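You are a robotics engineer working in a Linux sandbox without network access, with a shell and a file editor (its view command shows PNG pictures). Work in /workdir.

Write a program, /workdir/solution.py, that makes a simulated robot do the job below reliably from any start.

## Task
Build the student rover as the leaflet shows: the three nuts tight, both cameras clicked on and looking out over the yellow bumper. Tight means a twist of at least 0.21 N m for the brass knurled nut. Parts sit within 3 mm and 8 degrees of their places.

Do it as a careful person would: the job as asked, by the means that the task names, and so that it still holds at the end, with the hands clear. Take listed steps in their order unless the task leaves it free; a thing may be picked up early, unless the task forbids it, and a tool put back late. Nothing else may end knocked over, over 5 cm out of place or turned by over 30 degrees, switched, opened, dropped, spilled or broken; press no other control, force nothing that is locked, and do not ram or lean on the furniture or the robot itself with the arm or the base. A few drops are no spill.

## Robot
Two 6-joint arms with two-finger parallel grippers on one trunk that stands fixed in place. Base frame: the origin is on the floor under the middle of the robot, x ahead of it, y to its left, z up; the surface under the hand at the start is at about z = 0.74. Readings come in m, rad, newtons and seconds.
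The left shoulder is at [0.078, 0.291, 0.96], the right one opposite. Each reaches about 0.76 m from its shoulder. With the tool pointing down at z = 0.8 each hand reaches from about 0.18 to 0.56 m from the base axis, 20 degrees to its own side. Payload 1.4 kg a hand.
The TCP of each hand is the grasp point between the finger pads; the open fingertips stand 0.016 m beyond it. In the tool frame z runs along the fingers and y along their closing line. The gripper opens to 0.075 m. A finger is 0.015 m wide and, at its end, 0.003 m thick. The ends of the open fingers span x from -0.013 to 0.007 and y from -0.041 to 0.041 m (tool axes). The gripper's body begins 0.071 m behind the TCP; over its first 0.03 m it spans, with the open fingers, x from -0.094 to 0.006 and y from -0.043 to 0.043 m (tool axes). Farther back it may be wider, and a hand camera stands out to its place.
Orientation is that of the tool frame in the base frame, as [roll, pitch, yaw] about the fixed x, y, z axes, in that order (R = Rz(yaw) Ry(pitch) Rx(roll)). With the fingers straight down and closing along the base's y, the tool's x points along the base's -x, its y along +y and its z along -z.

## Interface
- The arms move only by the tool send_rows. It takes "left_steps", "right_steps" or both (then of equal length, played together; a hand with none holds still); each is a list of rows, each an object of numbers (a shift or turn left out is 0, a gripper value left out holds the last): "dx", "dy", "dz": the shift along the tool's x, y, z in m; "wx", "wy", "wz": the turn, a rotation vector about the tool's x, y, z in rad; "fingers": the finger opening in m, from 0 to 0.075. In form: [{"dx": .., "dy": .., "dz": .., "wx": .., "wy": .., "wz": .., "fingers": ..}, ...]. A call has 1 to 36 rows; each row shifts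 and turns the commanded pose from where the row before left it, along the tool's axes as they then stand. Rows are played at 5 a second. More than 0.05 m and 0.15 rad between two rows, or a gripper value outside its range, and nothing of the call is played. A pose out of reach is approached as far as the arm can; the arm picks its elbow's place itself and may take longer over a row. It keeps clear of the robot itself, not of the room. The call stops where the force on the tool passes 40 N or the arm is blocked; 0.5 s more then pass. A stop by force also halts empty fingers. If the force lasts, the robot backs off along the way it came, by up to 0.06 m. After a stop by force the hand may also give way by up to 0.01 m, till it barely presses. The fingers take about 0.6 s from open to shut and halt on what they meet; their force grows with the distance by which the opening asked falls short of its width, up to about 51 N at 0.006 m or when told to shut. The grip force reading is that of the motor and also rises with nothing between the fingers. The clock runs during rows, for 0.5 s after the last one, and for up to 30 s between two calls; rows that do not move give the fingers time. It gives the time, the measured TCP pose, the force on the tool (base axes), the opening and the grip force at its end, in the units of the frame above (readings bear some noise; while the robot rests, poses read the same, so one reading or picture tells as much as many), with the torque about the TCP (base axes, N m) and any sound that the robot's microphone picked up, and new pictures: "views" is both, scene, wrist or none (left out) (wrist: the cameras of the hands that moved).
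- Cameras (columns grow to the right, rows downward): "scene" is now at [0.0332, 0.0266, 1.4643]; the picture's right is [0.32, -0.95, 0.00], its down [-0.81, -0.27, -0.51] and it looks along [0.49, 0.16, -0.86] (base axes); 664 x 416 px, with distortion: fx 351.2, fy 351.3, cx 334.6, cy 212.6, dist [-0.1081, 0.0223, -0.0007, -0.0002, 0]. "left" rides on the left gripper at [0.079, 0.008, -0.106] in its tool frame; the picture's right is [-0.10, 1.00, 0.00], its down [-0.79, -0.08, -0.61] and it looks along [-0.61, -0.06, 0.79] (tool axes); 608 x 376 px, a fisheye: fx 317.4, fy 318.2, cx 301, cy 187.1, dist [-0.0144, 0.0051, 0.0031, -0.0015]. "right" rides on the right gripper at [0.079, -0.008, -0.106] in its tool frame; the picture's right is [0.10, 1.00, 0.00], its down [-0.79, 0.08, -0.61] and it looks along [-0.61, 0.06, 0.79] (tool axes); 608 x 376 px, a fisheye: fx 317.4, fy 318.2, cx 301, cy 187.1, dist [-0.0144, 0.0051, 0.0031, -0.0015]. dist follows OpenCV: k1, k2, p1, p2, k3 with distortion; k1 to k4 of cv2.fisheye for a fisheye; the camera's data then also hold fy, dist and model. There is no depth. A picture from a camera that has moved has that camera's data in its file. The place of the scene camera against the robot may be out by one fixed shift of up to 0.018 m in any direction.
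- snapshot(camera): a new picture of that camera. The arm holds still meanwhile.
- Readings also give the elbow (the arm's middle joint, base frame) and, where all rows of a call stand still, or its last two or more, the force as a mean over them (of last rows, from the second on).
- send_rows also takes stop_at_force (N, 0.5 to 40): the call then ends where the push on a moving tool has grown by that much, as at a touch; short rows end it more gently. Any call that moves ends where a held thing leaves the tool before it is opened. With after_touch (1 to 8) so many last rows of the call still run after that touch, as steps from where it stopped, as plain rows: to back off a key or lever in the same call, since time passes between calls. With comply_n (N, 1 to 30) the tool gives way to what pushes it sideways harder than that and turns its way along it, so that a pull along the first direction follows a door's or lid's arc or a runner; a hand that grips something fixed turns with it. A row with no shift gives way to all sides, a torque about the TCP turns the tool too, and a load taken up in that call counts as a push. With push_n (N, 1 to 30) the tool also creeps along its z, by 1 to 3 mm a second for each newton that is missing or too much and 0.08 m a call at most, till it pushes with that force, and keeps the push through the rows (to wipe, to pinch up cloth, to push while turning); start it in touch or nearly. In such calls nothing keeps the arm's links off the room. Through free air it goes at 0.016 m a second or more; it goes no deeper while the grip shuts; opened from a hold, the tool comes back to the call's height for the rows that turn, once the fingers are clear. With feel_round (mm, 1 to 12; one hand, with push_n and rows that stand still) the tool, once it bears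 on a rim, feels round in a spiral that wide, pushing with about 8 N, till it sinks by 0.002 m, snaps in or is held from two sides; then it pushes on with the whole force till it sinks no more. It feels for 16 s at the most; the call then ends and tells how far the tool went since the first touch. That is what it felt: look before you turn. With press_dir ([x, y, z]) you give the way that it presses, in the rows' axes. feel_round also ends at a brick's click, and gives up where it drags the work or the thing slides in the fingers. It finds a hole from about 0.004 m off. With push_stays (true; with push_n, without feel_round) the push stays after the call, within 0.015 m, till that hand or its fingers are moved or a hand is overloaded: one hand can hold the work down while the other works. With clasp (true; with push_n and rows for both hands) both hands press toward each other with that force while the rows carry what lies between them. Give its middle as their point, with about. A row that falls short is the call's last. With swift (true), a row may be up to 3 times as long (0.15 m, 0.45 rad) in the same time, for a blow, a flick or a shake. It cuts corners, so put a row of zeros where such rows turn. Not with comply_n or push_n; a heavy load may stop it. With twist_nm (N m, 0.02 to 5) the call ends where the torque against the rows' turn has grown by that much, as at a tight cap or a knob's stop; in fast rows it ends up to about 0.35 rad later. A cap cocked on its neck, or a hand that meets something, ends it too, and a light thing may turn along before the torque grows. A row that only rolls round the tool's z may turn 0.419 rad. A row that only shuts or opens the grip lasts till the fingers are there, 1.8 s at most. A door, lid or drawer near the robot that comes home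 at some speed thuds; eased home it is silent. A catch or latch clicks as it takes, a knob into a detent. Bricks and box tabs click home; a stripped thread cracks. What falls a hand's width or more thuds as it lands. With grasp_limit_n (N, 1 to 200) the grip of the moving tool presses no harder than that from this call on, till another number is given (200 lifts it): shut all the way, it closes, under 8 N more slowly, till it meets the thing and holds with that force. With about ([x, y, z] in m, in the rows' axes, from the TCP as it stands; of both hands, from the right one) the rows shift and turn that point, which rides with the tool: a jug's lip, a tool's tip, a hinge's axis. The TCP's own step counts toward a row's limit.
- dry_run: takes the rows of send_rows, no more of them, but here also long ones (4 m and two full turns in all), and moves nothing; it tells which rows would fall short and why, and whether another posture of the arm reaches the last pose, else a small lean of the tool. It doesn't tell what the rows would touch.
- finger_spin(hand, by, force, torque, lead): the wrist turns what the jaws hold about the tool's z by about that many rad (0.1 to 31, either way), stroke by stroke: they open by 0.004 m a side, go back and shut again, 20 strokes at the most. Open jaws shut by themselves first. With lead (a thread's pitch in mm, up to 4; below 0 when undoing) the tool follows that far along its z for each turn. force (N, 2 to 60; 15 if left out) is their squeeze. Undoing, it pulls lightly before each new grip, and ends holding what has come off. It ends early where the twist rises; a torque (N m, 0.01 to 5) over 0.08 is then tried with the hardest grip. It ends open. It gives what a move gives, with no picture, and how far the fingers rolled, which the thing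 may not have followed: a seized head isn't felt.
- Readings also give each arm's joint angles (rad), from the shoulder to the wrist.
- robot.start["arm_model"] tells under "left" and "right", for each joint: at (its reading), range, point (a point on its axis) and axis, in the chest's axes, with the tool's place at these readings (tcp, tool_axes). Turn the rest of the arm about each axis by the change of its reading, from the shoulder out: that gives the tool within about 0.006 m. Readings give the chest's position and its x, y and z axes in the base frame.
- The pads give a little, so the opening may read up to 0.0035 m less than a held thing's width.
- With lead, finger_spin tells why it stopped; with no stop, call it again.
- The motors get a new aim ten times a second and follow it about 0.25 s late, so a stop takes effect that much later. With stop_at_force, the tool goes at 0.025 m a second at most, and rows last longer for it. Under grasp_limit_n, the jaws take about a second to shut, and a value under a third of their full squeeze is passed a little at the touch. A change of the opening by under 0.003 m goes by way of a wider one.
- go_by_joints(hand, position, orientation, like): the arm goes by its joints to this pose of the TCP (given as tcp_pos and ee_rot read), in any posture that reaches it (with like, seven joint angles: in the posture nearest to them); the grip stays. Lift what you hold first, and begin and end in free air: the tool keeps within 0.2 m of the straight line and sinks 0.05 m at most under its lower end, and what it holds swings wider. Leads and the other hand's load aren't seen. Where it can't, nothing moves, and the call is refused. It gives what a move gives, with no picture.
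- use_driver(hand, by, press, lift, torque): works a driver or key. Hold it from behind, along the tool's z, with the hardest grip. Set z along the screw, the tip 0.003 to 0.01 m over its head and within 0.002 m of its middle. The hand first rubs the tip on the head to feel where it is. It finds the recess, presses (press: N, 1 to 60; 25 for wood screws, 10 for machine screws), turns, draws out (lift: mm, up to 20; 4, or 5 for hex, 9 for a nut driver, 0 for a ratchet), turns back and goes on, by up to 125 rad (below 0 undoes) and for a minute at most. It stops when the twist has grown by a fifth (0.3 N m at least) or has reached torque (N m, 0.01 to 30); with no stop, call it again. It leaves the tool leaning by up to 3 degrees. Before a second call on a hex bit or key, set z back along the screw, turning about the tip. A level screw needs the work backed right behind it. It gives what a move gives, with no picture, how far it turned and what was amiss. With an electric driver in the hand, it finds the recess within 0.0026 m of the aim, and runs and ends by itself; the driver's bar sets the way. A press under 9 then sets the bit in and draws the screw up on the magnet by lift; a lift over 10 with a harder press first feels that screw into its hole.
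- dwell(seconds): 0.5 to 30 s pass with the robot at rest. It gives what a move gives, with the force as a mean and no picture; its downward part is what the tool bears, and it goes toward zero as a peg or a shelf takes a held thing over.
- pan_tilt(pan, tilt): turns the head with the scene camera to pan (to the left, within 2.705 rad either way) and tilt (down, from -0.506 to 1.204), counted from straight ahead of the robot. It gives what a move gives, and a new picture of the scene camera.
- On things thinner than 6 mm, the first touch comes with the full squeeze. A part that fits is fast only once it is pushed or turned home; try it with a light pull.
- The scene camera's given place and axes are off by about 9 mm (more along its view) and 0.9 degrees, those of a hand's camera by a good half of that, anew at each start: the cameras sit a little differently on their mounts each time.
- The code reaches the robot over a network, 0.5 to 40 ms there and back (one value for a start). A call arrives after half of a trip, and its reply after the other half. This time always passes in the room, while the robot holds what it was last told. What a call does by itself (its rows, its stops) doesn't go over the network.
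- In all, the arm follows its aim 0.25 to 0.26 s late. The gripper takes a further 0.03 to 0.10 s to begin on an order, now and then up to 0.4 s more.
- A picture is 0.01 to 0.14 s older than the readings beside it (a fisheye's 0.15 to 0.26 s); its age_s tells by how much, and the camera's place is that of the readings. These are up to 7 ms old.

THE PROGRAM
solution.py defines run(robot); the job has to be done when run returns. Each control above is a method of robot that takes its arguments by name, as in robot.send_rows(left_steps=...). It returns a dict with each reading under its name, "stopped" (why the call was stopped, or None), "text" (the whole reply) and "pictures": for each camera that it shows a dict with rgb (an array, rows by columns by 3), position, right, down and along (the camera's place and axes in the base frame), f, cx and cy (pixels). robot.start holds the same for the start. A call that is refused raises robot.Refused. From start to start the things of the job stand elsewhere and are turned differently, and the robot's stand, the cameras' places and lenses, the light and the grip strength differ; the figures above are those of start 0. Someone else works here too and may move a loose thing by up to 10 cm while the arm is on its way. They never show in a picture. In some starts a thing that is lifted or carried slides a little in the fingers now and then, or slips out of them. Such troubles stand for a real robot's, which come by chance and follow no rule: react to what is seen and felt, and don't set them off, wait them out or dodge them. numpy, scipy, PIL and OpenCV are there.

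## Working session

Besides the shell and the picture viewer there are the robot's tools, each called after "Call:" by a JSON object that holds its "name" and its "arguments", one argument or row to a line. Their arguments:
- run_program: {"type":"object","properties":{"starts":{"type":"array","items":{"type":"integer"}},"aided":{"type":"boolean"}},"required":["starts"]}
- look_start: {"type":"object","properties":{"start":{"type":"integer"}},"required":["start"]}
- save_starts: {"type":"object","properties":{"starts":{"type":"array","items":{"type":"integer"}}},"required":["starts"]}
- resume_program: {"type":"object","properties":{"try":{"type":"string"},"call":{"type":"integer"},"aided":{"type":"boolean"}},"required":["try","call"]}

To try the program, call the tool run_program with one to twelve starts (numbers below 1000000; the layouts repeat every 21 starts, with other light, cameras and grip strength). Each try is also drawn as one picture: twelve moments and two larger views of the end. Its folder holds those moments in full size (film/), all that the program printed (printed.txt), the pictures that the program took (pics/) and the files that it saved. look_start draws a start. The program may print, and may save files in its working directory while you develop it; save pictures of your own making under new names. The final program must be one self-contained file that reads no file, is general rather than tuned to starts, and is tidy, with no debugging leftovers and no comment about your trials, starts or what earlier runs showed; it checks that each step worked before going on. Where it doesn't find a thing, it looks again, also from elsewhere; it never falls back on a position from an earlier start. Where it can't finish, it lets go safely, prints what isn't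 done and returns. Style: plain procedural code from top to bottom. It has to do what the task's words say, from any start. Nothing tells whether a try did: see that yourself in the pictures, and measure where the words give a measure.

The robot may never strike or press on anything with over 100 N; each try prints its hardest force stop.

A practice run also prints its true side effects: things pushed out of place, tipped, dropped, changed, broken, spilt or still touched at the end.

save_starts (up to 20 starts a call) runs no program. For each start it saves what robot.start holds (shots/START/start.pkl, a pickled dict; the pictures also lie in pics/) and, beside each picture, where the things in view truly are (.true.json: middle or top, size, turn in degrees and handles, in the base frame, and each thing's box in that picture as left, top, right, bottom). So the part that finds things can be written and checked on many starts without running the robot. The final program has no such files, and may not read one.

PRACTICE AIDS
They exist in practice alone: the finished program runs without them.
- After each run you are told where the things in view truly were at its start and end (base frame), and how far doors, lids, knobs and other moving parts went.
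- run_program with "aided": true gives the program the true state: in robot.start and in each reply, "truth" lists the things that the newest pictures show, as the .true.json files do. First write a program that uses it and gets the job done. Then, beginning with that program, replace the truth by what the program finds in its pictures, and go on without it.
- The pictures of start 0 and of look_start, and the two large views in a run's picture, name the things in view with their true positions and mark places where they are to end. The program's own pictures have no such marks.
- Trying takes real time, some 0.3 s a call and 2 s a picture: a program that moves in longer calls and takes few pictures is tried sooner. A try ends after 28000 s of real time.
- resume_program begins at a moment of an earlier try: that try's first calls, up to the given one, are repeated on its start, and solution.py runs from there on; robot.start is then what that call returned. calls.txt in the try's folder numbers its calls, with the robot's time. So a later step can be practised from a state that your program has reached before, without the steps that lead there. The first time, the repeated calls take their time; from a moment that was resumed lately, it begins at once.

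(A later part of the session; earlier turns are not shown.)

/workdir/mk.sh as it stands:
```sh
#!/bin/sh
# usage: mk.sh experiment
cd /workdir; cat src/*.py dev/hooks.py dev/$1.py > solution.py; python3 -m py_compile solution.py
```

```bash
cd /workdir && cat src/d_see.py
```

```text
# ---------------------------------------------------------------- where things are

POSE, PARENT = {}, {}  # each frame's pose in its parent frame; without a parent, in the robot's base frame
LOST = {}  # the things that have to be found, each with where it was last
UPSET = set()  # those of them that may have fallen over


def kind_of(name):
    return name.split('#')[0]


def chain(name):
    return [] if name is None else [name] + chain(PARENT.get(name))


def place(name):
    return np.eye(4) if name is None else place(PARENT.get(name)) @ POSE[name]


def attach(name, parent, T=None):
    """Let a thing ride on another frame, at T or else where it is now."""
    POSE[name] = inv(place(parent)) @ place(name) if T is None else T
    PARENT[name] = parent


def lose(name, upset):
    """Take a thing off the table, in thought, till it is found again."""
    LOST.setdefault(name, place(name)[:2, 3])
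    UPSET.update([name] * upset)
    attach(name, None, standing(0, 0))


def things(root=None):
    """Every thing with a shape, or those that ride on root."""
    return [name for name in POSE if kind_of(name) in MODEL and (root is None or root in chain(name))]


def loose_things():
    return [name for name in things() if PARENT.get(name) is None and name not in LOST]


def within(*spreads):
    """Information matrix for these spreads: mm along, then degrees about x, y and z."""
    return np.diag((np.repeat(spreads, 6 // len(spreads)) * np.repeat([MM, pi / 180], 3)) ** -2.)


def upright(name, info):
    """Information given in the base's axes, turned into those of a thing."""
    R = block_diag(*[place(name)[:3, :3]] * 2)
    return R.T @ info @ R


def flat(name, mm, deg):
    """Freedom for a thing to slide and turn on what it lies on."""
    return {name: upright(name, within(mm, mm, .02, .01, .01, deg))}


# ---------------------------------------------------------------- fitting edges

def project(view, X):
    k = view['dist']
    if view['model'] == 'fisheye':
        r = np.hypot(X[..., 0], X[..., 1]) + 1e-12
        angle = np.arctan2(r, X[..., 2])
        s = np.minimum(angle, 1.3) ** 2
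        scale = angle * (1 + s * (k[0] + s * (k[1] + s * (k[2] + s * k[3])))) / r
        x, y = X[..., 0] * scale, X[..., 1] * scale
    else:
        a, b = X[..., 0] / X[..., 2], X[..., 1] / X[..., 2]
        s = a * a + b * b
        scale = 1 + s * (k[0] + s * (k[1] + s * k[4]))
        x = a * scale + 2 * k[2] * a * b + k[3] * (s + 2 * a * a)
        y = b * scale + 2 * k[3] * a * b + k[2] * (s + 2 * b * b)
    return np.stack([view['f'] * x + view['cx'], view['fy'] * y + view['cy']], -1)


def as_view(picture, camera):
    smooth = cv2.GaussianBlur(np.asarray(picture['rgb'], np.float32), (0, 0), .6)
    strip = cv2.blur(smooth, (1, 4))[::4]
    grain = max(1.0, np.median(norm(strip[:, 2:] - strip[:, :-2], axis=2)))
    return dict(picture, frame=camera + ' camera', smooth=smooth, grain=grain)


def in_picture(view, X, uv):
    rows, columns = view['smooth'].shape[:2]
    return (uv > 4).all(-1) & (uv < (columns - 5, rows - 5)).all(-1) & (X[..., 2] > .53 * norm(X, axis=-1))


def hidden(view, X, names):
    """Which of the points X (camera frame) lie behind one of the named things."""
    out, far = np.zeros(len(X), bool), norm(X, axis=1)
    camera = place(view['frame'])
    for name in names:
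        T = inv(place(name)) @ camera
        eye, ways = T[:3, 3], X @ T[:3, :3].T
        if name == view['frame'].replace('camera', 'stalk'):
            continue
        for body in MODEL[kind_of(name)]:
            if 'planes' not in body:
                continue
            middle = body['middle'] - eye
            near = np.flatnonzero(~out & (middle @ middle - (ways @ middle / far) ** 2 < (body['radius'] + .002) ** 2))
            if len(near):
                rate = ways[near] @ body['planes'][:, :3].T
                room = -.1 * MM - body['planes'][:, :3] @ eye - body['planes'][:, 3]
                t = room / np.where(np.abs(rate) < 1e-12, 1e-12, rate)
                out[near] |= np.maximum(np.where(rate < 0, t, 0).max(1), 0) < np.where(rate >= 0, t, 1).min(1).clip(max=1)
    return out


def edges(view, names, covers=None):
    """Points along those edges of the named things that the view should show, or None."""
    to_camera, found = inv(place(view['frame'])), []
    for name in names:
        T = to_camera @ place(name)
        for body in MODEL[kind_of(name)]:
            weight = body.get('telling', body['weight']) if 'explained' in view else body['weight']
            if not weight:
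                continue
            V = carry(T, body['points'])
            ahead = V.mean(0) / norm(V.mean(0))
            if ahead[2] < .2 or (V @ ahead).min() < .01:
                continue
            if 'planes' in body:
                spread = (V / (V @ ahead)[:, None])[:, :2].astype(np.float32)
                V = V[cv2.convexHull(spread, returnPoints=False)[:, 0]]
            elif 'finger' not in name and abs(T[:3, :3] @ body['normal'] @ ahead) < .2:
                continue
            uv = project(view, V)
            step, hop = np.roll(V, -1, 0) - V, np.roll(uv, -1, 0) - uv
            sense = np.sign(np.sum(uv[:, 0] * hop[:, 1] - uv[:, 1] * hop[:, 0]))
            run = np.append(0, np.cumsum(norm(hop, axis=1) + 1e-9))
            count = max(6, int(run[-1] / 3))
            at = np.interp((np.arange(count) + .5) * run[-1] / count, run, np.arange(len(run)))
            i = at.astype(int)
            found.append((V[i] + step[i] * (at - i)[:, None], sense * step[i], np.tile(body['tone'], (count, 1)),
                          np.full(count, weight), np.full(count, name)))
    if not found:
        return None
    E = dict(zip(('X', 'along', 'tone', 'weight', 'owner'), map(np.concatenate, zip(*found))))
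    E['uv'] = project(view, E['X'])
    way = project(view, E['X'] + E['along'] * 1e-3) - E['uv']
    E['normal'] = way[:, ::-1] * (1, -1) / (norm(way, axis=1)[:, None] + 1e-18)
    keep = np.flatnonzero(in_picture(view, E['X'], E['uv']))
    if 'explained' in view:
        keep = keep[view['explained'][tuple(E['uv'][keep, ::-1].round().astype(int).T)] == 0]
    keep = keep[~hidden(view, E['X'][keep], covers or things())]
    return {key: column[keep] for key, column in E.items()} if len(keep) else None


def match(view, E, reach):
    """Where along each point's normal the picture has edges of the right tone, and how clear they are (0 to 1)."""
    offsets = np.arange(-reach - 3, reach + 3.1, .5)
    n, profile = E['normal'][:, None], 0
    for aside in (-1, 0, 1):
        at = (E['uv'][:, None] + n * offsets[:, None] + aside * n[..., ::-1] * (1, -1)).astype(np.float32)
        profile = profile + cv2.remap(view['smooth'], at, None, cv2.INTER_CUBIC, borderMode=cv2.BORDER_REPLICATE) / 3
    own = profile[:, :-4] - profile[:, 4:]
    drop, count = own.copy(), np.ones((len(own), 1, 1), np.float32)
    for step in (1, -1):
        joined = (norm(np.roll(E['uv'], step, 0) - E['uv'], axis=1) < 4) & (norm(np.roll(n, step, 0) - n, axis=2)[:, 0] < .7)
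        drop[joined] += np.roll(own, step, 0)[joined]
        count[joined] += 1
    drop /= count
    contrast = norm(drop, axis=2)
    strength = np.where(E['tone'].any(1)[:, None], np.einsum('ndc,nc->nd', drop, E['tone']).clip(0), contrast)
    a, b, c = strength[:, :-2], strength[:, 1:-1], strength[:, 2:]
    peak = (b > a) & (b >= c) & (b > view['grain']) & (b > .25 * cv2.dilate(contrast, np.ones((1, 11)))[:, 1:-1])
    clear = peak * (.6 * b ** 2 / (b ** 2 + (2 * view['grain']) ** 2) + .45 * b / (b + 20))
    where = offsets[3:-3] + .25 * peak * (a - c) / np.minimum(a - 2 * b + c, -1e-6)
    where -= .6 * (own.sum(2) / (profile[:, :-4] + profile[:, 4:]).sum(2).clip(1))[:, 1:-1]  # light bleeds into dark
    best = np.argsort(-clear, axis=1)[:, :2 + int(reach / 5)]
    return np.take_along_axis(where, best, 1), np.take_along_axis(clear, best, 1)


def slopes(view, E, frames):
    """How each edge point moves along its normal, in pixels, per twist of each frame."""
    g = np.stack([np.sum((project(view, E['X'] + d) - E['uv']) * E['normal'], 1) for d in np.eye(3) * 1e-6], 1) * 1e6
    J, owners = np.zeros((len(g), 6 * len(frames))), np.unique(E['owner'])
    for k, frame in enumerate(frames):
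        sign = np.isin(E['owner'], [name for name in owners if frame in chain(name)]) - 1. * (frame in chain(view['frame']))
        if sign.any():
            T = inv(place(frame)) @ place(view['frame'])
            local = g @ T[:3, :3].T
            J[:, 6 * k:6 * k + 6] = np.c_[local, np.cross(carry(T, E['X']), local)] * sign[:, None]
    return J


def fit(views, names, free, guesses=40, centres=None):
    """Move the frames in free {frame: information on its pose} till the edges of the named things fit the views.

    Many guesses are tried at first, so that no edge is taken for its neighbour. Returns the frames' covariance.
    """
    centres = {**{frame: POSE[frame] for frame in free}, **(centres or {})}
    info = block_diag(*free.values())
    H, scatter = info[None], np.linalg.cholesky(np.linalg.inv(info))
    for stage, count in enumerate((guesses, guesses // 4, 1, 1)):
        seen = [(view, E) for view, E in ((view, edges(view, names)) for view in views) if E]
        if not seen or not count:
            continue
        J = np.vstack([slopes(view, E, free) for view, E in seen])
        blur = np.concatenate([np.hypot(.55, .15 * MM * view['f'] / norm(E['X'], axis=1)) for view, E in seen])
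        weight = np.concatenate([E['weight'] for _, E in seen]) * .27 / blur
        off = np.concatenate([twist(inv(centres[frame]) @ POSE[frame]) for frame in free])
        x = np.random.default_rng(stage).normal(size=(count, len(off))) @ scatter.T
        x *= np.linspace(0, 1, count)[:, None] ** .5 * (.4 if stage else 1.7)
        reach = int(np.clip(np.percentile(np.abs(x @ J.T), 97) + 3, 3, 36))
        where, clear = map(np.vstack, zip(*(match(view, E, reach) for view, E in seen)))
        for width in (max(4, reach / 4), 3, 2, 1.5, 1, 1) if count > 1 else (1.5, 1, 1):
            miss = np.float32(where - (x @ J.T)[..., None])
            near = np.float32(clear) * np.exp(-.5 * (miss / np.float32(width * blur[:, None])).clip(-9, 9) ** 2)
            miss, near = np.take_along_axis(miss, near.argmax(2)[..., None], 2)[..., 0], near.max(2)
            score = near @ weight - .5 * np.sum((x + off) @ info * (x + off), 1)
            w = near * weight / (width * blur ** 2)
            H = (J.T * w[:, None]) @ J + info
            x = x + np.linalg.solve(H, ((w * miss) @ J - (x + off) @ info)[..., None])[..., 0]
        for frame, step in zip(free, x[score.argmax()].reshape(-1, 6)):
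            POSE[frame] = POSE[frame] @ untwist(step)
    return np.linalg.inv(H[0])


def tally(views, names):
    """How many of the things' edge points the views confirm, and how many they should show."""
    confirmed, expected = 0, 0
    for view in views:
        E = edges(view, names)
        if E:
            where, clear = match(view, E, 2)
            blur = np.hypot(.8, .25 * MM * view['f'] / norm(E['X'], axis=1))
            confirmed += E['weight'] @ (clear * np.exp(-.5 * (where / blur[:, None]) ** 2)).max(1)
            expected += E['weight'].sum()
    return confirmed, expected


def agreement(views, names):
    confirmed, expected = tally(views, names)
    return confirmed / (expected + 3)


def evidence(views, names):
    """Above zero, the views speak for the things being where they are thought to be; below zero, against it."""
    confirmed, expected = tally(views, names)
    return confirmed - .38 * expected


def sightings(view, names, span):
    """The likeliest shifts of the things across the picture, within span pixels, as turns about the camera."""
    E = edges(view, names)
    if not E:
        return []
    soft = cv2.GaussianBlur(view['smooth'], (0, 0), .8)
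    slope = [np.pad(cv2.Sobel(soft, -1, dx, 1 - dx) / 4, ((span, span), (span, span), (0, 0))) for dx in (1, 0)]
    size = 2 * span + 1
    score = np.zeros((size, size), np.float32)
    for i in range(0, len(E['uv']), 1 + len(E['uv']) // 300):
        (u, v), (nx, ny), tone = E['uv'][i].round().astype(int), np.float32(E['normal'][i]), np.float32(E['tone'][i])
        gx, gy = (g[v:v + size, u:u + size] for g in slope)
        across, along = gx * nx + gy * ny, gx * ny - gy * nx
        if tone.any():
            s = (-across @ tone - np.abs(along @ tone)).clip(0) ** 2
        else:
            s = ((across ** 2 - 3 * along ** 2) @ np.ones(3, np.float32)).clip(0)
        score += E['weight'][i] * s / (s + (2 * view['grain']) ** 2)
    score = cv2.GaussianBlur(score, (0, 0), 1)
    v, u = np.nonzero((score == cv2.dilate(score, np.ones((7, 7)))) & (score > .7 * score.max()))
    middle = E['X'].mean(0)
    rate = (project(view, middle + np.cross(np.eye(3) * 1e-4, middle)) - project(view, middle)).T * 1e4
    return [untwist(np.r_[0, 0, 0, np.linalg.pinv(rate) @ (u[i] - span, v[i] - span)]) for i in np.argsort(-score[v, u])[:4]]


# ---------------------------------------------------------------- searching the table

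CELL = 2.5 * MM
FAR = 0.62  # beyond this x, the table is hardly within reach


def tints(rgb, table):
    """Brightness and hue against the table's colour."""
    ratio = (np.asarray(rgb) / table).clip(0, 1.6)
    return np.float32((ratio - 1) @ np.array([(.33, .33, .33), (1.8, -1.8, 0), (-.7, -.7, 1.4)]).T)


def stamp(names, eye, middle, half):
    """The things in their colours, as the eye sees them against the table round middle; the last layer is a mask."""
    image = np.zeros((2 * half + 1, 2 * half + 1, 4), np.float32)
    for name in names:
        T = place(name)
        for body in MODEL[kind_of(name)]:
            if body['colour']:
                V = carry(T, body['points']) - eye
                cast = eye[:2] + V[:, :2] * (TABLE - eye[2]) / V[:, 2:].clip(max=-.005)
                outline = np.int32(((cast - middle) / CELL + half) * 16)
                if 'planes' in body:
                    areas = (cv2.convexHull(outline), .75), (cv2.convexHull(outline[V[:, 2] > V[:, 2].max() - .004]), 1)
                else:
                    areas = [(outline, 1)] * (cv2.contourArea(outline, True) > 0)
                for area, light in areas:
                    cv2.fillPoly(image, [area], tints(np.multiply(body['colour'], light), BEIGE).tolist() + [1], shift=4)
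    return image


def table_colour(view):
    X = carry(inv(place(view['frame'])), level(np.mgrid[.27:.7:.006, -.18:.62:.006].reshape(2, -1).T, TABLE))
    u, v = project(view, X[in_picture(view, X, project(view, X))]).astype(int).T
    colours = np.vstack([view['smooth'][v, u], BEIGE])
    return np.median(colours[colours.sum(1) >= .75 * np.percentile(colours.sum(1), 80)], axis=0)


def table_map(view, middle, half, known):
    """The tints of the table round middle as from straight above, less shade and the known things."""
    camera, table = place(view['frame']), table_colour(view)
    cells = (np.mgrid[-half:half + 1, -half:half + 1].T * CELL).reshape(-1, 2)
    X = carry(inv(camera), level(cells + middle, TABLE)).reshape(2 * half + 1, -1, 3)
    uv = project(view, X)
    seen = in_picture(view, X, uv) * (1 - stamp(known, camera[:3, 3], middle, half)[..., 3])
    rgb = cv2.remap(view['smooth'], np.float32(uv), None, cv2.INTER_LINEAR)
    image = tints(rgb, table)
    bare = seen * (np.abs(image) < (.4, .15, .1)).all(2)
    shade = cv2.GaussianBlur(image[..., 0] * bare, (0, 0), 9) / (cv2.GaussianBlur(bare, (0, 0), 9) + .05)
    return tints(rgb, table * (1 + shade[..., None])) * seen[..., None]


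def search(view, name, spots, radius):
    """Poses on the table, within radius of the spots, where the view has the thing's colours; the best first."""
    eye, kind, before = place(view['frame'])[:3, 3], kind_of(name), POSE[name]
    half, found = int((norm(SKIN[kind], axis=1).max() + .03) / CELL), []
    size = half + int(radius / CELL)
    for spot in spots:
        image = table_map(view, spot, size, [other for other in things() if name not in chain(other)])
        energy = (image ** 2).sum(2)
        for yaw in [0] if kind in ROUND else range(-180, 180, 12):
            POSE[name] = standing(*spot, yaw)
            layers = stamp(things(name), eye, spot, half)
            pattern, mask = cv2.GaussianBlur(layers[..., :3], (0, 0), .7), cv2.dilate(layers[..., 3], np.ones((9, 9)))
            score = 2 * cv2.matchTemplate(image, pattern, cv2.TM_CCORR) / (
                cv2.matchTemplate(energy, mask, cv2.TM_CCORR) + (pattern ** 2).sum() + 1e-3)
            _, top, _, at = cv2.minMaxLoc(score)
            x, y = spot + (np.array(at) + half - size) * CELL
            found.append((top - .06 * (abs(yaw) > 90) - 3 * max(0, x - FAR), standing(x, y, yaw)))
    POSE[name] = before
    return sorted(found, key=lambda one: -one[0])


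def find(view, name, spots, radius):
    """Put the thing where it best fits the view, if it is seen anywhere near the spots."""
    before, tried, best = POSE[name], [], (1.1, None)
    for colour, T in search(view, name, spots, radius):
        if len(tried) == 8 or colour < max(.4, best[0] - 1):
            break
        if all(norm(gap(T, other)[:3]) > .015 or norm(gap(T, other)[3:]) > .1 for other in tried):
            tried.append(T)
            POSE[name] = T
            fit([view], things(name), flat(name, 4, 5), 20)
            best = max(best, (colour + agreement([view], things(name)), POSE[name]), key=lambda one: one[0])
    POSE[name] = before if best[1] is None else best[1]
    return best[1] is not None


# ---------------------------------------------------------------- searching for what has fallen

def main_body(kind):
    return max((body for body in MODEL[kind] if 'planes' in body), key=lambda body: np.ptp(body['points'], axis=0).prod())


def middle_of(kind):
    return main_body(kind)['middle']


def bottom(kind, T):
    return carry(T, SKIN[kind])[:, 2].min()


def rests(kind):
    """The ways in which a thing can lie or lean, as poses over the point under its middle."""
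    sides = [turn(), turn(y=90), turn(y=180), turn(y=-90), turn(x=90), turn(x=-90)]
    if kind in ROUND:
        sides = sides[:3] + [turn(y=102)] if kind == 'nut' else sides[:2] + [turn(y=75)]
    elif kind == 'crossbar':
        sides[3:] = turn(y=25), turn(x=65)
    elif kind in PLATES:
        sides = sides[:1]
    body = main_body(kind)['points'] if kind in STICKS else SKIN[kind]
    return [pose(None, -np.append(carry(T, middle_of(kind))[:2], carry(T, body)[:, 2].min())) @ T for T in sides]


def on_surface(xy, but):
    """The points at these places on the table, or on the highest plate over it."""
    points = level(xy, TABLE)
    for name in set(PLATES) & set(POSE) - {but}:
        plate, T = MODEL[name][0], place(name)
        local = level(carry(inv(T), points)[:, :2], plate['middle'][2])
        over = (local @ plate['planes'][:, :3].T + plate['planes'][:, 3] < 0).all(1)
        points[over, 2] = points[over, 2].clip(carry(T, plate['points'])[:, 2].max())
    return points


def keep_for_search(view, frame):
    """Fix a hand's view where it was taken, and blank out in it what the known things account for."""
    blank, E = np.zeros(view['smooth'].shape[:2], np.uint8), edges(view, things())
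    if E:
        blank[tuple(E['uv'][:, ::-1].round().astype(int).T)] = 1
    for name in things():
        X = carry(inv(place(view['frame'])) @ place(name), SKIN[kind_of(name)])
        X = X[X[:, 2] > .5 * norm(X, axis=1)]
        if len(X) and name not in PLATES and 'stalk' not in name:
            cv2.fillConvexPoly(blank, cv2.convexHull(np.int32(project(view, X).round())), 1)
    attach(frame, None, place(view['frame']))
    return dict(view, frame=frame, explained=cv2.dilate(blank, np.ones((5, 5))), table=table_colour(view))


def edge_maps(view):
    """How strong the unexplained edges are near each pixel, for each of twelve directions."""
    gx, gy = (cv2.Sobel(cv2.GaussianBlur(view['smooth'], (0, 0), .8), -1, dx, 1 - dx) / 4 for dx in (1, 0))
    maps = []
    for angle in np.arange(12) * pi / 12:
        s = ((gx * cos(angle) + gy * sin(angle)) ** 2 - 6 * (gx * sin(angle) - gy * cos(angle)) ** 2).sum(2).clip(0)
        s = np.float32(s / (s + (3 * view['grain']) ** 2 + 60)) * (1 - view['explained'])
        maps.append(cv2.GaussianBlur(cv2.dilate(s, np.ones((3, 3))), (0, 0), 1.5))
    return np.pad((maps - .7 * np.mean(maps, 0))[:, 1:-1, 1:-1], ((0, 0), (1, 1), (1, 1)))


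def off_colour(view, name):
    """How far the picture's colour is from the thing's own, where the thing should show."""
    body = main_body(kind_of(name))
    X = carry(inv(place(view['frame'])) @ place(name), body['points'][::1 + len(body['points']) // 40])
    X = X.mean(0) + (X - X.mean(0)) * np.resize((.2, .45, .7), len(X))[:, None]
    uv = project(view, X)
    u, v = uv[in_picture(view, X, uv) & ~hidden(view, X, set(things()) - {name})].astype(int).T
    own = tints(body['colour'], BEIGE)
    miss = (tints(view['smooth'][v, u], view['table']) - own) / (1 + norm(own[1:]))
    return np.median(norm(miss * (.4 if body['colour'][0] > 120 else 1, 1, 1), axis=1)) if len(u) else 0


def rummage(view, name, spot):
    """Poses near spot, lying on any side, in which a lost thing would account for edges in the view."""
    kind, camera, maps, found = kind_of(name), place(view['frame']), edge_maps(view), []
    cells = np.mgrid[-.045:.045:.003, -.045:.045:.003].reshape(2, -1).T
    for tile in spot + np.mgrid[-.135:.14:.09, -.135:.14:.09].reshape(2, -1).T:
        points = on_surface(tile + cells, name)
        shifts = (points - points.mean(0))[:, None] @ camera[:3, :3]
        for side, rest in enumerate(rests(kind)):
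            count = 1 if kind in ROUND and abs(rest[2, 2]) > .9 else int(norm(carry(rest, SKIN[kind])[:, :2], axis=1).max() / .0008)
            for yaw in np.arange(count) * 360 / count:
                POSE[name] = pose(None, points.mean(0)) @ turn(z=yaw) @ rest
                E = edges(view, [name], [name])
                if E:
                    some = slice(0, None, 1 + len(E['X']) // 40)
                    u, v = project(view, E['X'][some] + shifts).round().astype(int).T
                    way = np.round(np.arctan2(*E['normal'][some].T[::-1]) / pi * 12).astype(int) % 12
                    score = maps[way[:, None], v.clip(0, maps.shape[1] - 1), u.clip(0, maps.shape[2] - 1)].sum(0)
                    found.append((score.max() / (len(way) + 3), side, pose(None, points[score.argmax()]) @ turn(z=yaw) @ rest))
    chosen = []
    for _, side, POSE[name] in sorted(found, key=lambda one: -one[0])[:400]:
        middle = carry(POSE[name], middle_of(kind))
        crowd = sum(side == other and norm(middle - at) < .015 for other, at, _ in chosen)
        if len(chosen) < 20 and crowd < 3 and middle[0] < FAR + .035 and off_colour(view, name) < .33:
            chosen.append((side, middle, POSE[name]))
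    return [T for _, _, T in chosen]
```

```bash
cd /workdir && cat src/e_move.py src/f_look.py
```

```text
# ---------------------------------------------------------------- moving
# The joints stick, so the arms are steered joint by joint, with each command leading its joint by the friction.

LIVE = {}  # the robot, and its newest readings
AIM = {}  # the joint angles that each arm was last told
LEAD = {hand: np.outer((-1, 1), (3.5, 22, 15, 15, 11, 10)) * 1e-3 for hand in HANDS}  # going down, going up
USUAL_KICK = np.array([(16, 46, 28, 22, 15, 13), (13, 34, 24, 16, 17, 13)]) * 1e-3  # a pulse that just frees a joint
KICK = {hand: USUAL_KICK.copy() for hand in HANDS}
DRIFT = {hand: np.zeros(6) for hand in HANDS}  # where the tool was last seen, against the arm model
HEARD = set()  # the sounds that the microphone picked up
TRUNK = [.172, .92]  # the robot keeps its hands beyond this x or above this z
OPEN = 0.075


def read_tool(hand):
    return pose(Rotation.from_euler('xyz', LIVE[hand + '_ee_rot']).as_matrix(), LIVE[hand + '_tcp_pos'])


def joints(hand):
    return solve(hand, read_tool(hand))


def opening(hand):
    return LIVE[hand + '_width']


def held(hand):
    return next((name for name in things(hand) if kind_of(name) in PARTS), None)


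def take_in(reply):
    """Note the readings; return the pictures as views."""
    LIVE.update(reply)
    HEARD.update(sound for sound in ('snap', 'click', 'crack') if sound in str(reply.get('heard')))
    for hand in HANDS:
        POSE[hand] = moved(tool_at(hand, joints(hand)), DRIFT[hand])
        for side, sign in (('+', 1), ('-', -1)):
            attach(f'finger{side}#{hand}', hand, shift(y=sign * opening(hand) / 2 / MM))
    return [as_view(picture, camera) for camera, picture in (reply.get('pictures') or {}).items()]


def snap(camera):
    return as_view(LIVE['robot'].snapshot(camera=camera)['pictures'][camera], camera)


def check_stop(hand):
    if LIVE['stopped'] or 'out of reach' in LIVE['text']:
        AIM[hand] = joints(hand)
        TRUNK[0] += .005 * ("robot's body" in LIVE['text'])
        if 'left the tool' in str(LIVE['stopped']) and held(hand):
            lose(held(hand), True)
        raise Trouble(f'the {hand} arm stopped: {LIVE["stopped"] or "out of reach"}')


def play(hand, aims, fingers=None, rest=0, **options):
    """Command these joint angles in turn, then stand still for some rows."""
    rows, T = [], links(hand, AIM[hand])[0]
    for aim in aims:
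        x = gap(T, links(hand, aim)[0])
        for q in np.linspace(AIM[hand], aim, 2 + int(max(norm(x[:3]) / .045, norm(x[3:]) / .14)))[1:]:
            T, before = links(hand, q)[0], T
            rows.append(dict(zip(('dx', 'dy', 'dz', 'wx', 'wy', 'wz'), twist(inv(before) @ T).tolist())))
        AIM[hand] = aim
    rows += [{} for _ in range(rest)]
    if fingers is not None:
        rows[0]['fingers'] = float(np.clip(fingers, 0, OPEN))
    for first in range(0, len(rows), 36):
        take_in(LIVE['robot'].send_rows(**{hand + '_steps': rows[first:first + 36]}, **options))
        check_stop(hand)


def settle(hand):
    """Tell the arm its aim outright, since many small steps add up to an error."""
    T = links(hand, AIM[hand])[0]
    try:
        take_in(LIVE['robot'].go_by_joints(hand=hand, position=T[:3, 3].tolist(), like=LIVE[hand + '_joint angles'],
                                           orientation=Rotation.from_matrix(T[:3, :3]).as_euler('xyz').tolist()))
    except LIVE['robot'].Refused:
        note('REFUSED')
        play(hand, [], rest=1)
    check_stop(hand)


def slack(hand):
    """The aim at which the arm stays where it is and gives way alike to all sides."""
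    return joints(hand) + LEAD[hand].mean(0)


def steer(hand, path, free_air=True, **options):
    """Make the joints follow a path; in free air, learn their friction from where they end."""
    last, travel, aims = joints(hand), np.zeros(6), []
    for q in path:
        step = np.where(np.abs(q - last) > .002, q - last, 0)
        last, travel = last + step, np.where(step * travel < 0, step, travel + step)
        aims.append(q + np.choose(np.sign(travel).astype(int) + 1, (LEAD[hand][0], LEAD[hand].mean(0), LEAD[hand][1])))
    play(hand, aims, **options)
    if free_air:
        for j in np.flatnonzero(np.abs(travel) > .04):
            LEAD[hand][int(travel[j] > 0), j] += .12 * np.clip(path[-1][j] - joints(hand)[j], -.012, .012)


def outward(hand, T):
    out = (T[:3, 3] - FOOT[hand]) * (1, 1, 0)
    return out / norm(out)


def reach_for(hand, T):
    """Joint angles for the tool at T. It is pitched up a little where the elbow would be too straight to steer."""
    for pitch in np.arange(0, .12, .003):
        q = joints_for(hand, moved(T, np.r_[0, 0, 0, np.cross(outward(hand, T), (0, 0, pitch))] - DRIFT[hand]))
        if q[2] > .58 and q[3] < HIGH[3] - .02:
            break
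    return q


def eased(length):
    """Shares of a way that is so many rows long, slowing down at the end."""
    steps = np.r_[.6, np.ones(int(length)), .5, .25]
    return np.cumsum(steps) / steps.sum()


def line(hand, A, B, pace=.02):
    x = gap(A, B)
    path = [reach_for(hand, moved(A, x * share)) for share in eased(max(norm(x[:3]), .25 * norm(x[3:])) / pace)]
    if min(map(leeway, path)) < 0:
        raise Trouble(f'the {hand} arm cannot reach {B[:3, 3].round(3)}')
    return path


def slide(hand, T, pace=.02, **options):
    steer(hand, line(hand, POSE[hand], T, pace), **options)


def withdraw(hand, up, back=0):
    """Raise the hand and draw it back along its fingers, by so many mm or as far as the arm can."""
    steer(hand, [reach_for(hand, raised(POSE[hand], up * MM * s) @ shift(z=-back * s)).clip(LOW, HIGH)
                 for s in eased((up + back) / 12)], free_air=False, rest=1)


def press(hand, point, force):
    """Push down at point with this many newtons for a moment, the joints staying where they are."""
    _, places, axes = links(hand, joints(hand))
    point = carry(read_tool(hand) @ inv(POSE[hand]), point)
    aim = slack(hand) - np.cross(axes, point - places)[:, 2] * force / STIFFNESS
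    ramp = list(np.linspace(slack(hand), aim.clip(LOW, HIGH), 4))
    try:
        play(hand, ramp[1:] + ramp[-1:] + ramp[::-1], rest=2)
    except Trouble:
        note('press stop', LIVE['stopped'])
        if 'blocked' not in str(LIVE['stopped']):
            raise


def trim(hand, goal, point, tolerance, tries=4, loose_shoulder=0.0):
    """Tap the joints toward the angles goal, till the tool is within tolerance (mm, degrees) at point."""
    for count in range(tries):
        q = joints(hand)
        _, places, axes = links(hand, q)
        J = np.vstack([np.cross(axes, point - places).T, axes.T])
        spread = np.linalg.inv(within(*tolerance)) + np.outer(J[:, 1], J[:, 1]) * loose_shoulder ** 2
        W = J.T @ np.linalg.solve(spread, J)
        best = (goal - q) @ W @ (goal - q) - 1, None
        for used in itertools.chain(*(itertools.combinations(range(6), n) for n in range(1, 7))):
            used, step = list(used), np.zeros(6)
            noise = W.diagonal()[used] * np.array([1, 2, 1.5, 1, 1, 1])[used] ** 2
            step[used] = np.linalg.solve(W[np.ix_(used, used)] + np.diag(noise) * .15 ** 2, W[used] @ (goal - q))
            left = goal - q - step
            cost = left @ W @ left + noise @ (.0005 ** 2 + (.15 * step[used]) ** 2)
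            best = min(best, (cost, step), key=lambda one: one[0])
        step = best[1]
        if step is None:
            return count
        way, rest = (step > 0).astype(int), slack(hand)
        gain = np.array([.6, .8, .7, .5, .45, .5])
        play(hand, [rest, rest + np.sign(step) * KICK[hand][way, range(6)] + step / gain, rest + step])
        if q[2] < 1.15:
            settle(hand)
        short = (step - joints(hand) + q) * np.sign(step)
        KICK[hand][way, range(6)] += np.clip(.4 * short / gain / (1 + np.abs(step) / .01), -.004, .002)
        KICK[hand] = KICK[hand].clip(.7 * USUAL_KICK, 1.25 * USUAL_KICK)
    return tries


# ---------------------------------------------------------------- keeping clear

def obstacles(*but):
    """Points on all things, but for those that ride on these frames."""
    return np.vstack([carry(place(name), SKIN[kind_of(name)]) for name in things() if set(but).isdisjoint(chain(name))])


@functools.lru_cache
def hand_points(hand, width):
    """The hand's surface in the tool's axes, less the very ends of the fingers."""
    points = np.vstack([SKIN['finger+'][::2] + (0, width / 2, 0), SKIN['finger-'][::2] - (0, width / 2, 0),
                        SKIN['palm'][::2], SKIN[hand + ' stalk'][::2]])
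    return points[points[:, 2] < 4 * MM]


def clearance(tree, T, points):
    points = carry(T, points)
    trunk = np.maximum(points[:, 0] - TRUNK[0], points[:, 2] - TRUNK[1])
    return min(tree.query(points, distance_upper_bound=.03)[0].min(), points[:, 2].min() - TABLE, trunk.min(), .03)


def overhead(hand, T, height):
    """Joint angles with the tool over T at this height, drawn in and pitched up as far as the arm needs."""
    out = outward(hand, T)
    for step in range(30):
        x = np.r_[(0, 0, height - T[2, 3]) - out * .006 * step, np.cross(out, (0, 0, .012 * step))]
        q = joints_for(hand, moved(T, x - DRIFT[hand]), exact=False)
        if leeway(q) > .02 and q[2] > .6:
            break
    return q.clip(LOW + .02, HIGH - .02)


def travel(hand, T, **options):
    """Go up, across and down to T, as high as it takes to keep clear."""
    tree, points, load = cKDTree(obstacles(hand)), hand_points(hand, OPEN)[::3], held(hand)
    if load:
        points = np.vstack([points, carry(POSE[load], SKIN[kind_of(load)][::1 + len(SKIN[kind_of(load)]) // 500])])
    start, best = POSE[hand], (-1, None)
    ends = [(end[:3, 3], clearance(tree, end, points)) for end in (start, T)]
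    DRIFT[hand] = DRIFT[hand] * (norm(gap(start, T)[:3]) < .08)
    if leeway(reach_for(hand, T)) < 0:
        raise Trouble(f'the {hand} arm cannot reach {T[:3, 3].round(3)}')
    for height in np.arange(min(start[2, 3], T[2, 3], 1.1), 1.17, .035):
        corners = [joints(hand)] + [overhead(hand, start, z) for z in np.arange(height, start[2, 3] + .001, -.04)[::-1]]
        corners += [overhead(hand, T, z) for z in np.arange(height, T[2, 3] + .001, -.04)] + [reach_for(hand, T)]
        hops = [gap(links(hand, a)[0], links(hand, b)[0]) for a, b in zip(corners, corners[1:])]
        run = np.cumsum([0] + [max(norm(x[:3]) / .035, norm(x[3:]) / .11) + 1e-6 for x in hops])
        path = np.array([np.interp(eased(run[-1]) * run[-1], run, column) for column in np.array(corners).T]).T
        margin = 1
        for q in np.vstack([path, (path[1:] + path[:-1]) / 2]):
            at = tool_at(hand, q)
            needed = min([.025] + [.6 * free + .25 * norm(at[:3, 3] - end) for end, free in ends])
            margin = min(margin, clearance(tree, at, points) - needed + .003)
            if margin < best[0]:
                break
        best = max(best, (margin, path), key=lambda one: one[0])
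        if margin >= 0:
            break
    steer(hand, best[1], rest=1, **options)
    settle(hand)


def park(hand):
    T = standing(.44, .44, 0, 1.12) @ pointing(20, 50) if hand == 'left' else standing(.45, -.4, 0, 1.12) @ pointing(-14, 50)
    if norm(gap(POSE[hand], T)[:3]) > .03:
        travel(hand, T)


def park_both():
    for hand in HANDS[::-1]:
        park(hand)


# ---------------------------------------------------------------- looking and calibrating

SIGHTS = {hand: [] for hand in HANDS}  # joint readings, with where the tool was seen to be
TABLE_SPOTS = np.mgrid[.34:.7:.22, -.12:.7:.22].reshape(2, -1).T


def stated_pose(view):
    axes = np.array([view['right'], view['down'], view['along']]).T
    return pose(Rotation.from_matrix(axes).as_matrix(), view['position'])


def turn_head(aside):
    """Look at the table, or so many radians to the left of its middle."""
    scene = take_in(LIVE['robot'].pan_tilt(pan=.35 + aside, tilt=1.0))[0]
    POSE['scene camera'] = stated_pose(scene)
    return scene


def refit(views, names, frame, info, guesses):
    """Fit one frame, with more freedom if the views ask for it. Returns whether they did."""
    start, best = POSE[frame], (-1, None, 0)
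    for level_, width in enumerate((1, 5)):
        if best[0] < .66 and (guesses or not level_):
            POSE[frame] = start
            fit(views, names, {frame: info / width ** 2}, guesses * width)
            confirmed, expected = tally(views, names)
            best = max(best, ((confirmed - 4 * level_) / (expected + 3) - .1 * level_, POSE[frame], level_),
                       key=lambda one: one[0])
    POSE[frame] = best[1]
    return best[2] > 0


def measure(views, roots, loose=None, guesses=30):
    """Fit the hands that took the views, and the things on roots; loose gives more freedom to some frames."""
    loose, centres = loose or {}, dict(POSE)
    hands = {PARENT[view['frame']]: within(1, .25) for view in views}
    names = sorted({name for root in roots for name in things(root)})
    steady = [name for name in names if not set(chain(name)) & set(loose)]
    jobs = [([view], steady, hand, hands[hand] / 2, guesses) for view, hand in zip(views, hands)]
    for job in jobs + [(views, things(frame), frame, loose[frame], 2 * guesses) for frame in loose]:
        if refit(*job):
            note('WIDE', job[2], twist(inv(centres[job[2]]) @ POSE[job[2]]) * 1e3)
            centres[job[2]] = POSE[job[2]]
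    fit(views, names, {**hands, **{root: flat(root, .7, .5)[root] for root in roots if PARENT.get(root) is None}, **loose}, 0, centres)
    for hand in hands:
        DRIFT[hand] = gap(tool_at(hand, joints(hand)), POSE[hand])


def likeliest(views, name, guesses):
    """Fit each guess at a thing's pose to the views and keep the best; returns its evidence."""
    best = -np.inf, POSE[name]
    for POSE[name] in guesses:
        far = refit(views, [name], name, upright(name, within(4, 4, .6, 1.2, 1.2, 5)), 16)
        best = max(best, (evidence(views, [name]) - 4 * far, POSE[name]), key=lambda one: one[0])
    POSE[name] = best[1]
    return best[0]


def recognise(views, name, spot, guesses):
    """Find a lost thing near spot in these views, whichever way up it lies; returns whether it is there."""
    kind = kind_of(name)
    if likeliest(views, name, guesses + [T for view in views for T in rummage(view, name, spot)]) < 0:
        return False
    middle = pose(None, middle_of(kind))
    twins = [POSE[name] @ middle @ pose(R) @ inv(middle) for R in Rotation.create_group('O').as_matrix()]
    floor = on_surface([carry(POSE[name], middle_of(kind))[:2]], name)[0, 2]
    twins = [raised(T, floor - bottom(kind, T)) for T in twins if lean(T) < 120 or kind not in STICKS + PLATES]
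    score = likeliest(views, name, [POSE[name]] + twins)
    return score > 8 and agreement(views, [name]) > .46 and np.median([off_colour(view, name) for view in views]) < .3


def neighbours(hand, count=6):
    return sorted(loose_things(), key=lambda name: norm(gap(POSE[hand], POSE[name])[:2]) - .15 * (name == 'base'))[:count]


def calibrate(hand):
    """Fit the arm's offsets to all that its camera has seen."""
    sights = SIGHTS[hand][:6] + SIGHTS[hand][6:][-14:]
    angles = [q + SAG * weight_torque(hand, q) for q, _ in sights]
    usual = np.array([10, 12, 12, 50, 40, 50, 12, 10, 6]) * 1e-3

    def misses(x):
        offsets = x * usual
        gaps = [gap(pose(None, offsets[6:]) @ links(hand, q + offsets[:6])[0], T) for q, (_, T) in zip(angles, sights)]
        return np.append(gaps / np.repeat([.001, .004], 3), x)

    BIAS[hand] = least_squares(misses, BIAS[hand] / usual, loss='soft_l1', f_scale=2, max_nfev=8).x * usual
    DRIFT[hand] = gap(tool_at(hand, joints(hand)), POSE[hand])


def take_bearings(hand, T):
    """Look from T and find from the things in view where the hand truly is."""
    travel(hand, tool_at(hand, overhead(hand, T, T[2, 3])))
    view, roots = snap(hand), loose_things()
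    names = [name for root in roots for name in things(root)]
    before, camera, best = dict(POSE), place(view['frame']), (0, None)
    for roll in (0, 4, -4):
        POSE.update(before)
        POSE[hand] = camera @ turn(z=roll) @ inv(POSE[view['frame']])
        for swing in sightings(view, names, 40 if SIGHTS[hand] else 90):
            POSE.update(before)
            POSE[hand] = camera @ turn(z=roll) @ inv(swing) @ inv(POSE[view['frame']])
            fit([view], names, {hand: within(12, 12, 6, 2, 2, 2)}, 12)
            fit([view], things('base'), {hand: within(6, 1.4)}, 12)
            for root in roots[1:]:
                fit([view], things(root), flat(root, 4, 3), 24)
            fit([view], names, {hand: within(6, 1.4), **{root: flat(root, 4, 3)[root] for root in roots}, **flat('base', .7, .5)}, 0,
                {root: before[root] for root in roots})
            best = max(best, (agreement([view], names), dict(POSE)), key=lambda one: one[0])
            if best[0] > .6:
                break
        if best[0] > .6:
            break
    POSE.update(best[1] if best[0] > .45 else before)
    DRIFT[hand] = np.zeros(6)
    if best[0] > .45:
        for root in roots:
            fit([view], things(root), flat(root, 4, 3))
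        if not SIGHTS['left']:
            correction = pose(None, gap(POSE[hand], before[hand])[:3] * (1, 1, 0))
            POSE.update({name: correction @ POSE[name] for name in roots + [hand]})
        SIGHTS[hand].append((joints(hand), POSE[hand]))
        calibrate(hand)
    return best[0]


def find_on_table(scene, name):
    """Find a thing in the head camera's view, standing as it should; returns whether it is there."""
    return find(scene, name, [LOST[name]], .13) or find(scene, name, TABLE_SPOTS, .115)


def survey(robot):
    """Park the arms, find the parts, and calibrate cameras and arms."""
    LIVE['robot'] = robot
    views = take_in(robot.start)
    for hand in HANDS:
        AIM[hand] = joints(hand)
        attach('palm#' + hand, hand, np.eye(4))
        attach(hand + ' stalk', hand, np.eye(4))
        view = next(view for view in views if view['frame'] == hand + ' camera')
        attach(view['frame'], hand, inv(read_tool(hand)) @ stated_pose(view))
    for hand in HANDS:
        park(hand)
        play(hand, [], fingers=OPEN, rest=1)
        view = snap(hand)
        fit([view], ['finger+#' + hand, 'finger-#' + hand], {view['frame']: within(5, 5, 8, .5, .5, .5)}, 100)
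    for name in ('base', 'top deck', 'plywood deck', 'battery#0', 'battery#1', 'rack', 'crossbar', 'computer',
                 'black camera', 'nut#0', 'nut#1', 'nut#2', 'white camera'):
        POSE[name], LOST[name] = standing(0, 0), TABLE_SPOTS.mean(0)
    for i, y in enumerate(PEGS):
        attach(f'short post#{i}', 'rack', shift(-26, y, 14))
        attach(f'long post#{i}', 'rack', shift(26, y, 14))
    for i, x in enumerate((-26, 26)):
        attach(f'mast#{i}', 'rack', shift(x, -75, 2))
    for aside in (0, -.3, .3):
        if LOST:
            scene = turn_head(aside)
            for name in list(LOST):
                if find(scene, name, TABLE_SPOTS, .115):
                    del LOST[name]
    if 'base' in LOST or 'rack' in LOST:
        raise Trouble('the base or the rack of posts was not found')
    for hand, root, outlooks in (
            ('left', 'base', ((-40, 0, 1.0, -5, 15), (-60, 170, .98, 10, 15), (-30, -120, .98, -30, 30), (-90, -220, .9, -20, 20))),
            ('right', 'rack', ((-130, 0, .96, 40, 20), (-130, 110, 1.0, 70, 35), (-170, -40, .88, 10, 10)))):
        for x, y, z, yaw, pitch in outlooks:
            take_bearings(hand, standing(*POSE[root][:2, 3], 0, z) @ shift(x, y) @ pointing(yaw, pitch))
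        park(hand)
    fit([turn_head(0)], [name for root in loose_things() for name in things(root)], {'scene camera': within(12, .8)}, 100)
```

```bash
cd /workdir && cat src/g_plan.py
```

```text
# ---------------------------------------------------------------- choosing grips

def holds(points, headings, width, depth=10, pitches=range(-40, 61, 5)):
    """Ways to hold an upright part, with one of its points lying so deep beyond the TCP.

    Each tells how awkward it is, the tool's pose in the part's frame, and the width between the fingers.
    """
    return [(hypot(*point[:2]) / 40 + (width > 60) + 2 * (width < 10),
             shift(*point) @ pointing(yaw, pitch) @ shift(z=-depth), width * MM)
            for point in points for yaw in headings for pitch in pitches]


LOOSE, SQUARE, WIDE = (.5, .5, 1.5, 1.5, 1.5, 15), (.5, .5, 1.5, 1, 1, .5), (.5, .5, 1.5, .7, .7, .3)
# entry: how high over its seat the part first meets the rover; tolerance: how well it is lined up there
PARTS = {
    'short post': dict(entry=116, tolerance=LOOSE, holds=holds([(0, 0, 18)], [0], 15.6)),
    'long post': dict(entry=70, tolerance=LOOSE, holds=holds([(0, 0, 28)], [0], 15.6)),
    'mast': dict(entry=12, tolerance=LOOSE, holds=holds([(0, 0, 48)], [0], 12.6)),
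    'nut': dict(entry=8, tolerance=LOOSE, holds=holds([(0, 0, 11)], [0], 27)),
    'battery': dict(entry=11, tolerance=SQUARE,
                    holds=holds([(x, 0, 20) for x in (-18, 0, 10, 18)], [0], 34) + holds([(0, 0, 20)], [90], 66)),
    'computer': dict(entry=11, tolerance=SQUARE, holds=holds([(0, y, 20) for y in (0, 15, -15)], [90, -90], 48)),
    'plywood deck': dict(entry=76, tolerance=WIDE,
                         holds=holds([(-7.8, 0, 14)], [90, -90], 55) + holds([(-7.8, 38.9, 15), (-7.8, -38.9, 15)], [0], 3)),
    'top deck': dict(entry=15, tolerance=WIDE, holds=holds([(14, 40, 15), (14, -40, 15)], range(-90, 91, 15), 20)),
    'black camera': dict(entry=6.4, tolerance=SQUARE, holds=holds([(0, 0, 17)], [90, -90], 24)),
    'crossbar': dict(entry=12, tolerance=SQUARE, holds=holds([(0, y, 9) for y in (0, 15, -15)], [90], 20)
                     + holds([(0, 0, 31.7)], range(-45, 46, 15), 8, depth=1, pitches=range(-40, 36, 5))),
    'white camera': dict(entry=10, tolerance=(.5, .5, 1.5, 1.5, 1.5, 1.5),
                         holds=holds([(0, 0, 22)], [0], 44) + holds([(0, 0, 22)], [90, -90], 26))}
STEPS = (
    [(f'short post#{i}', shift(*RODS[i], 55)) for i in range(3)]
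    + [('battery#0', shift(-12, 32, 55)), ('battery#1', shift(-12, -32, 55)), ('plywood deck', shift(z=95))]
    + [(f'long post#{i}', shift(*RODS[i], 101)) for i in range(3)]
    + [('computer', shift(-7.8, 0, 101)), ('top deck', shift(z=156))]
    + [(f'nut#{i}', shift(*RODS[i], 162)) for i in range(3)]
    + [('black camera', shift(-43.9, 0, 162)), ('mast#0', shift(14, -40, 164)), ('mast#1', shift(14, 40, 164)),
       ('crossbar', shift(14, 0, 246)), ('white camera', shift(14, 0, 259.5))])
MISHAPS = collections.Counter()  # how often each step has gone wrong
SLIDE = 38  # mm that a short post slides down by itself, since its rod would meet the palm


def spins(kind, T):
    """The poses in which a part looks the same as at T."""
    poses = [T @ turn(z=angle) for angle in range(0, 360, 10 if kind in ROUND else 180 if kind in EITHER_WAY else 360)]
    if kind in STICKS and lean(T) > 20:
        poses += [spun @ pose(None, 2 * middle_of(kind)) @ turn(y=180) for spun in poses]
    return poses


def tip_holds(kind):
    """More ways to hold a part that has fallen over: with the fingertips, from any side."""
    sides = [turn(), turn(z=180), turn(z=90), turn(z=-90), turn(x=90), turn(x=-90)]
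    if kind in ROUND:
        sides = [turn()] + [pose(None, .55 * middle_of(kind))] * (kind in STICKS)
    tools = [side @ pointing(0, pitch) for side in sides for pitch in range(0, 360, 5)] + [turn(x=90)]
    ways = [(.5, pose(None, middle_of(kind)) @ T @ shift(z=-13), np.ptp(main_body(kind)['points'] @ T[:3, 1])) for T in tools]
    if kind == 'crossbar':
        ways += holds([(0, 0, 22.5)], [0], 8, pitches=[*range(-90, -40, 5), *range(45, 91, 5)])
    return [way for way in ways if way[2] < .06]


def gape(T, width):
    """How far the fingers are open as they go round a part that lies at T."""
    return min(OPEN, width + (.011 if lean(T) > 20 else .024))


def easiest(hand, tools, rise, tree, points, caution=1.0):
    """The cost and the index of that tool pose which the arm holds with most ease and room, and can rise from."""
    costs, best = [], (np.inf, 0)
    for index, T in enumerate(tools):
        low = joints_for(hand, T, False)
        if leeway(low) > .08 * caution:
            margin = min(min(leeway(q), q[2] - .5) for q in (low, joints_for(hand, raised(T, rise), False)))
            slant = .5 * ((180 - lean(T)) / 45) ** 2 + (T[2, 1] / .15) ** 2
            if margin > .08 * caution:
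                costs.append((3 * max(0, .35 - margin) + (.1 / margin) ** 2 + .5 * abs(low[4]) + .2 * abs(low[5]) + slant, index))
    for cost, index in sorted(costs):
        if cost < best[0]:
            free = clearance(tree, tools[index], points)
            if free > .0035 * caution:
                best = min(best, (cost + (.008 / free) ** 2, index), key=lambda one: one[0])
    return best


def surroundings(name, goal):
    """What a hand must keep clear of as it puts the part at goal."""
    points = obstacles(name, *HANDS)
    return cKDTree(points[norm(points[:, :2] - goal[:2, 3], axis=1) > .006] if kind_of(name) in ROUND else points)


def sweep(goal, grip, tree, sense):
    """By how many degrees the left hand can swing round a nut at goal, to the left (sense 1) or right (-1)."""
    points = hand_points('left', .042)[::2]
    for angle in range(10, 200, 10):
        T = goal @ turn(z=sense * angle) @ grip
        q = joints_for('left', T, False)
        if leeway(q) < .12 or q[2] < .72 or clearance(tree, T, points) < .002:
            break
    return angle - 10


def way_to_fit(kind, goal, spare, grip, width, tree, caution=1.0):
    """The cost of fitting a part with this grip from spare mm over its entry, and the part's pose on its seat."""
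    goals, low = spins(kind, goal), SLIDE * (kind == 'short post')
    cost, index = easiest('left', [raised(T, low * MM) @ grip for T in goals], (PARTS[kind]['entry'] + spare - low) * MM,
                          tree, hand_points('left', width + .005), caution)
    cost += max(0, 130 - lean(grip)) / 4  # nearly level, the hand's camera sees little of the rover
    if kind == 'nut' and cost < np.inf:
        cost += (120 / (1 + sum(sweep(goals[index], grip, tree, sense) for sense in (1, -1)))) ** 2
    return cost, goals[index]


def ways_to_take(hand, kind, T, choice, tree):
    """For each hold, the cost of taking a part that lies at T, and the part's pose as turned for it."""
    poses, ways = np.array(spins(kind, T)), []
    floor = bottom(kind, T) - .7 * MM
    for _, grip, width in choice:
        tools = poses @ grip
        tips = tools[:, 2, 3] + .016 * tools[:, 2, 2] - .0063 * np.abs(tools[:, 2, 0])
        sound = np.flatnonzero((tips > floor) & (tools[:, 2, 2] < -.2) & (np.abs(tools[:, 2, 1]) < .5))
        cost, index = easiest(hand, tools[sound], .045, tree, hand_points(hand, gape(T, width)))
        ways.append((cost, poses[sound[index]] if len(sound) else T))
    return ways


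def free_places(name, sides):
    """Poses in which a part can be laid on the table clear of all else: on each of these sides, turned every way."""
    kind, places = kind_of(name), []
    tree = cKDTree(np.vstack([carry(POSE[other], SKIN[kind_of(other)])[:, :2] for other in loose_things() if other != name]))
    spots = np.mgrid[.31:.5:.02, -.12:.52:.02].reshape(2, -1).T
    room = tree.query(spots)[0].clip(max=.08)
    for handy, side in itertools.product(((.34, .12), (.34, .02), (.4, .3)), sides):
        for yaw in [0] if kind in ROUND and abs(side[2, 2]) > .5 else range(0, 360, 30):
            poses = (standing(*spot, yaw) @ side for spot in spots[np.argsort(norm(spots - handy, axis=1) - 1.5 * room)])
            free = (T for T in poses if tree.query(carry(T, SKIN[kind][::5])[:, :2])[0].min() > .022)
            places += itertools.islice(free, 1)
    return places


def next_move(name, seat):
    """The first move of the easiest way to get a part to its seat, regripping it on the table where that helps.

    Returns the hand, the grip, the width, the part's pose as turned for the grip, and where to lay it, if anywhere.
    """
    kind, start, goal = kind_of(name), place(name), place('base') @ seat
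    fallen, near_goal = lean(start) > 20, surroundings(name, goal)
    usual = PARTS[kind]['holds']
    choice = usual + (tip_holds(kind) if fallen else [])
    tree = cKDTree(obstacles(name, *HANDS))
    variety = np.random.default_rng(MISHAPS[name]).random(len(choice)) * max(0, MISHAPS[name] - 1)
    awkward, fitting = [hold[0] for hold in choice] + variety, np.full((2, len(choice)), np.inf)
    for i, (_, grip, width) in enumerate(choice if kind in STICKS else usual):
        fitting[0, i] = way_to_fit(kind, goal, 12, grip, width, near_goal)[0]

    def options(places):
        ways = [[ways_to_take(hand, kind, T, choice, tree) for hand in HANDS] for T in places]
        return ways, np.array([[[cost for cost, _ in row] for row in rows] for rows in ways])

    ways, costs = options([start])  # by place, hand and hold
    onward, laying = fitting, None
    if (costs + awkward + fitting).min() > (awkward + fitting).min() + 3:
        steady = rests(kind)[kind == 'mast':1 if not fallen else 2 if kind in STICKS else None]
        ways, costs = options([start] + free_places(name, steady))
        for _ in range(4):
            laying = 1 + costs + (costs + awkward + onward).min((1, 2), keepdims=True)
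            laying[0] = np.inf
            onward = np.minimum(fitting, laying.min(0))
    total = costs[0] + awkward + onward
    if total.min() == np.inf:
        raise Trouble(f'no grip takes the {kind} to its place')
    h, i = np.unravel_index(total.argmin(), total.shape)
    spot = ways[laying[:, h, i].argmin()][h][i][1] if onward[h, i] < fitting[h, i] else None
    note('PLAN', name, total.min(), HANDS[h], round(choice[i][2] * 1e3), 'l%.0f' % lean(start), *[
        'p%.0f y%.0f' % (degrees(asin(-(T @ choice[i][1])[2, 0])), heading(T @ choice[i][1] @ turn(z=90)) - 90) for T in (ways[0][h][i][1], spot) if T is not None],
        'rel%.0f' % (180 - lean(choice[i][1])) if spot is None else 'to l%.0f %.2f %.2f' % (lean(spot), *spot[:2, 3]))
    return HANDS[h], *choice[i][1:], ways[0][h][i][1], spot
```

```bash
cd /workdir && cp -r src old/src026 && ./mk.sh x1
```

```text
(no output)
```

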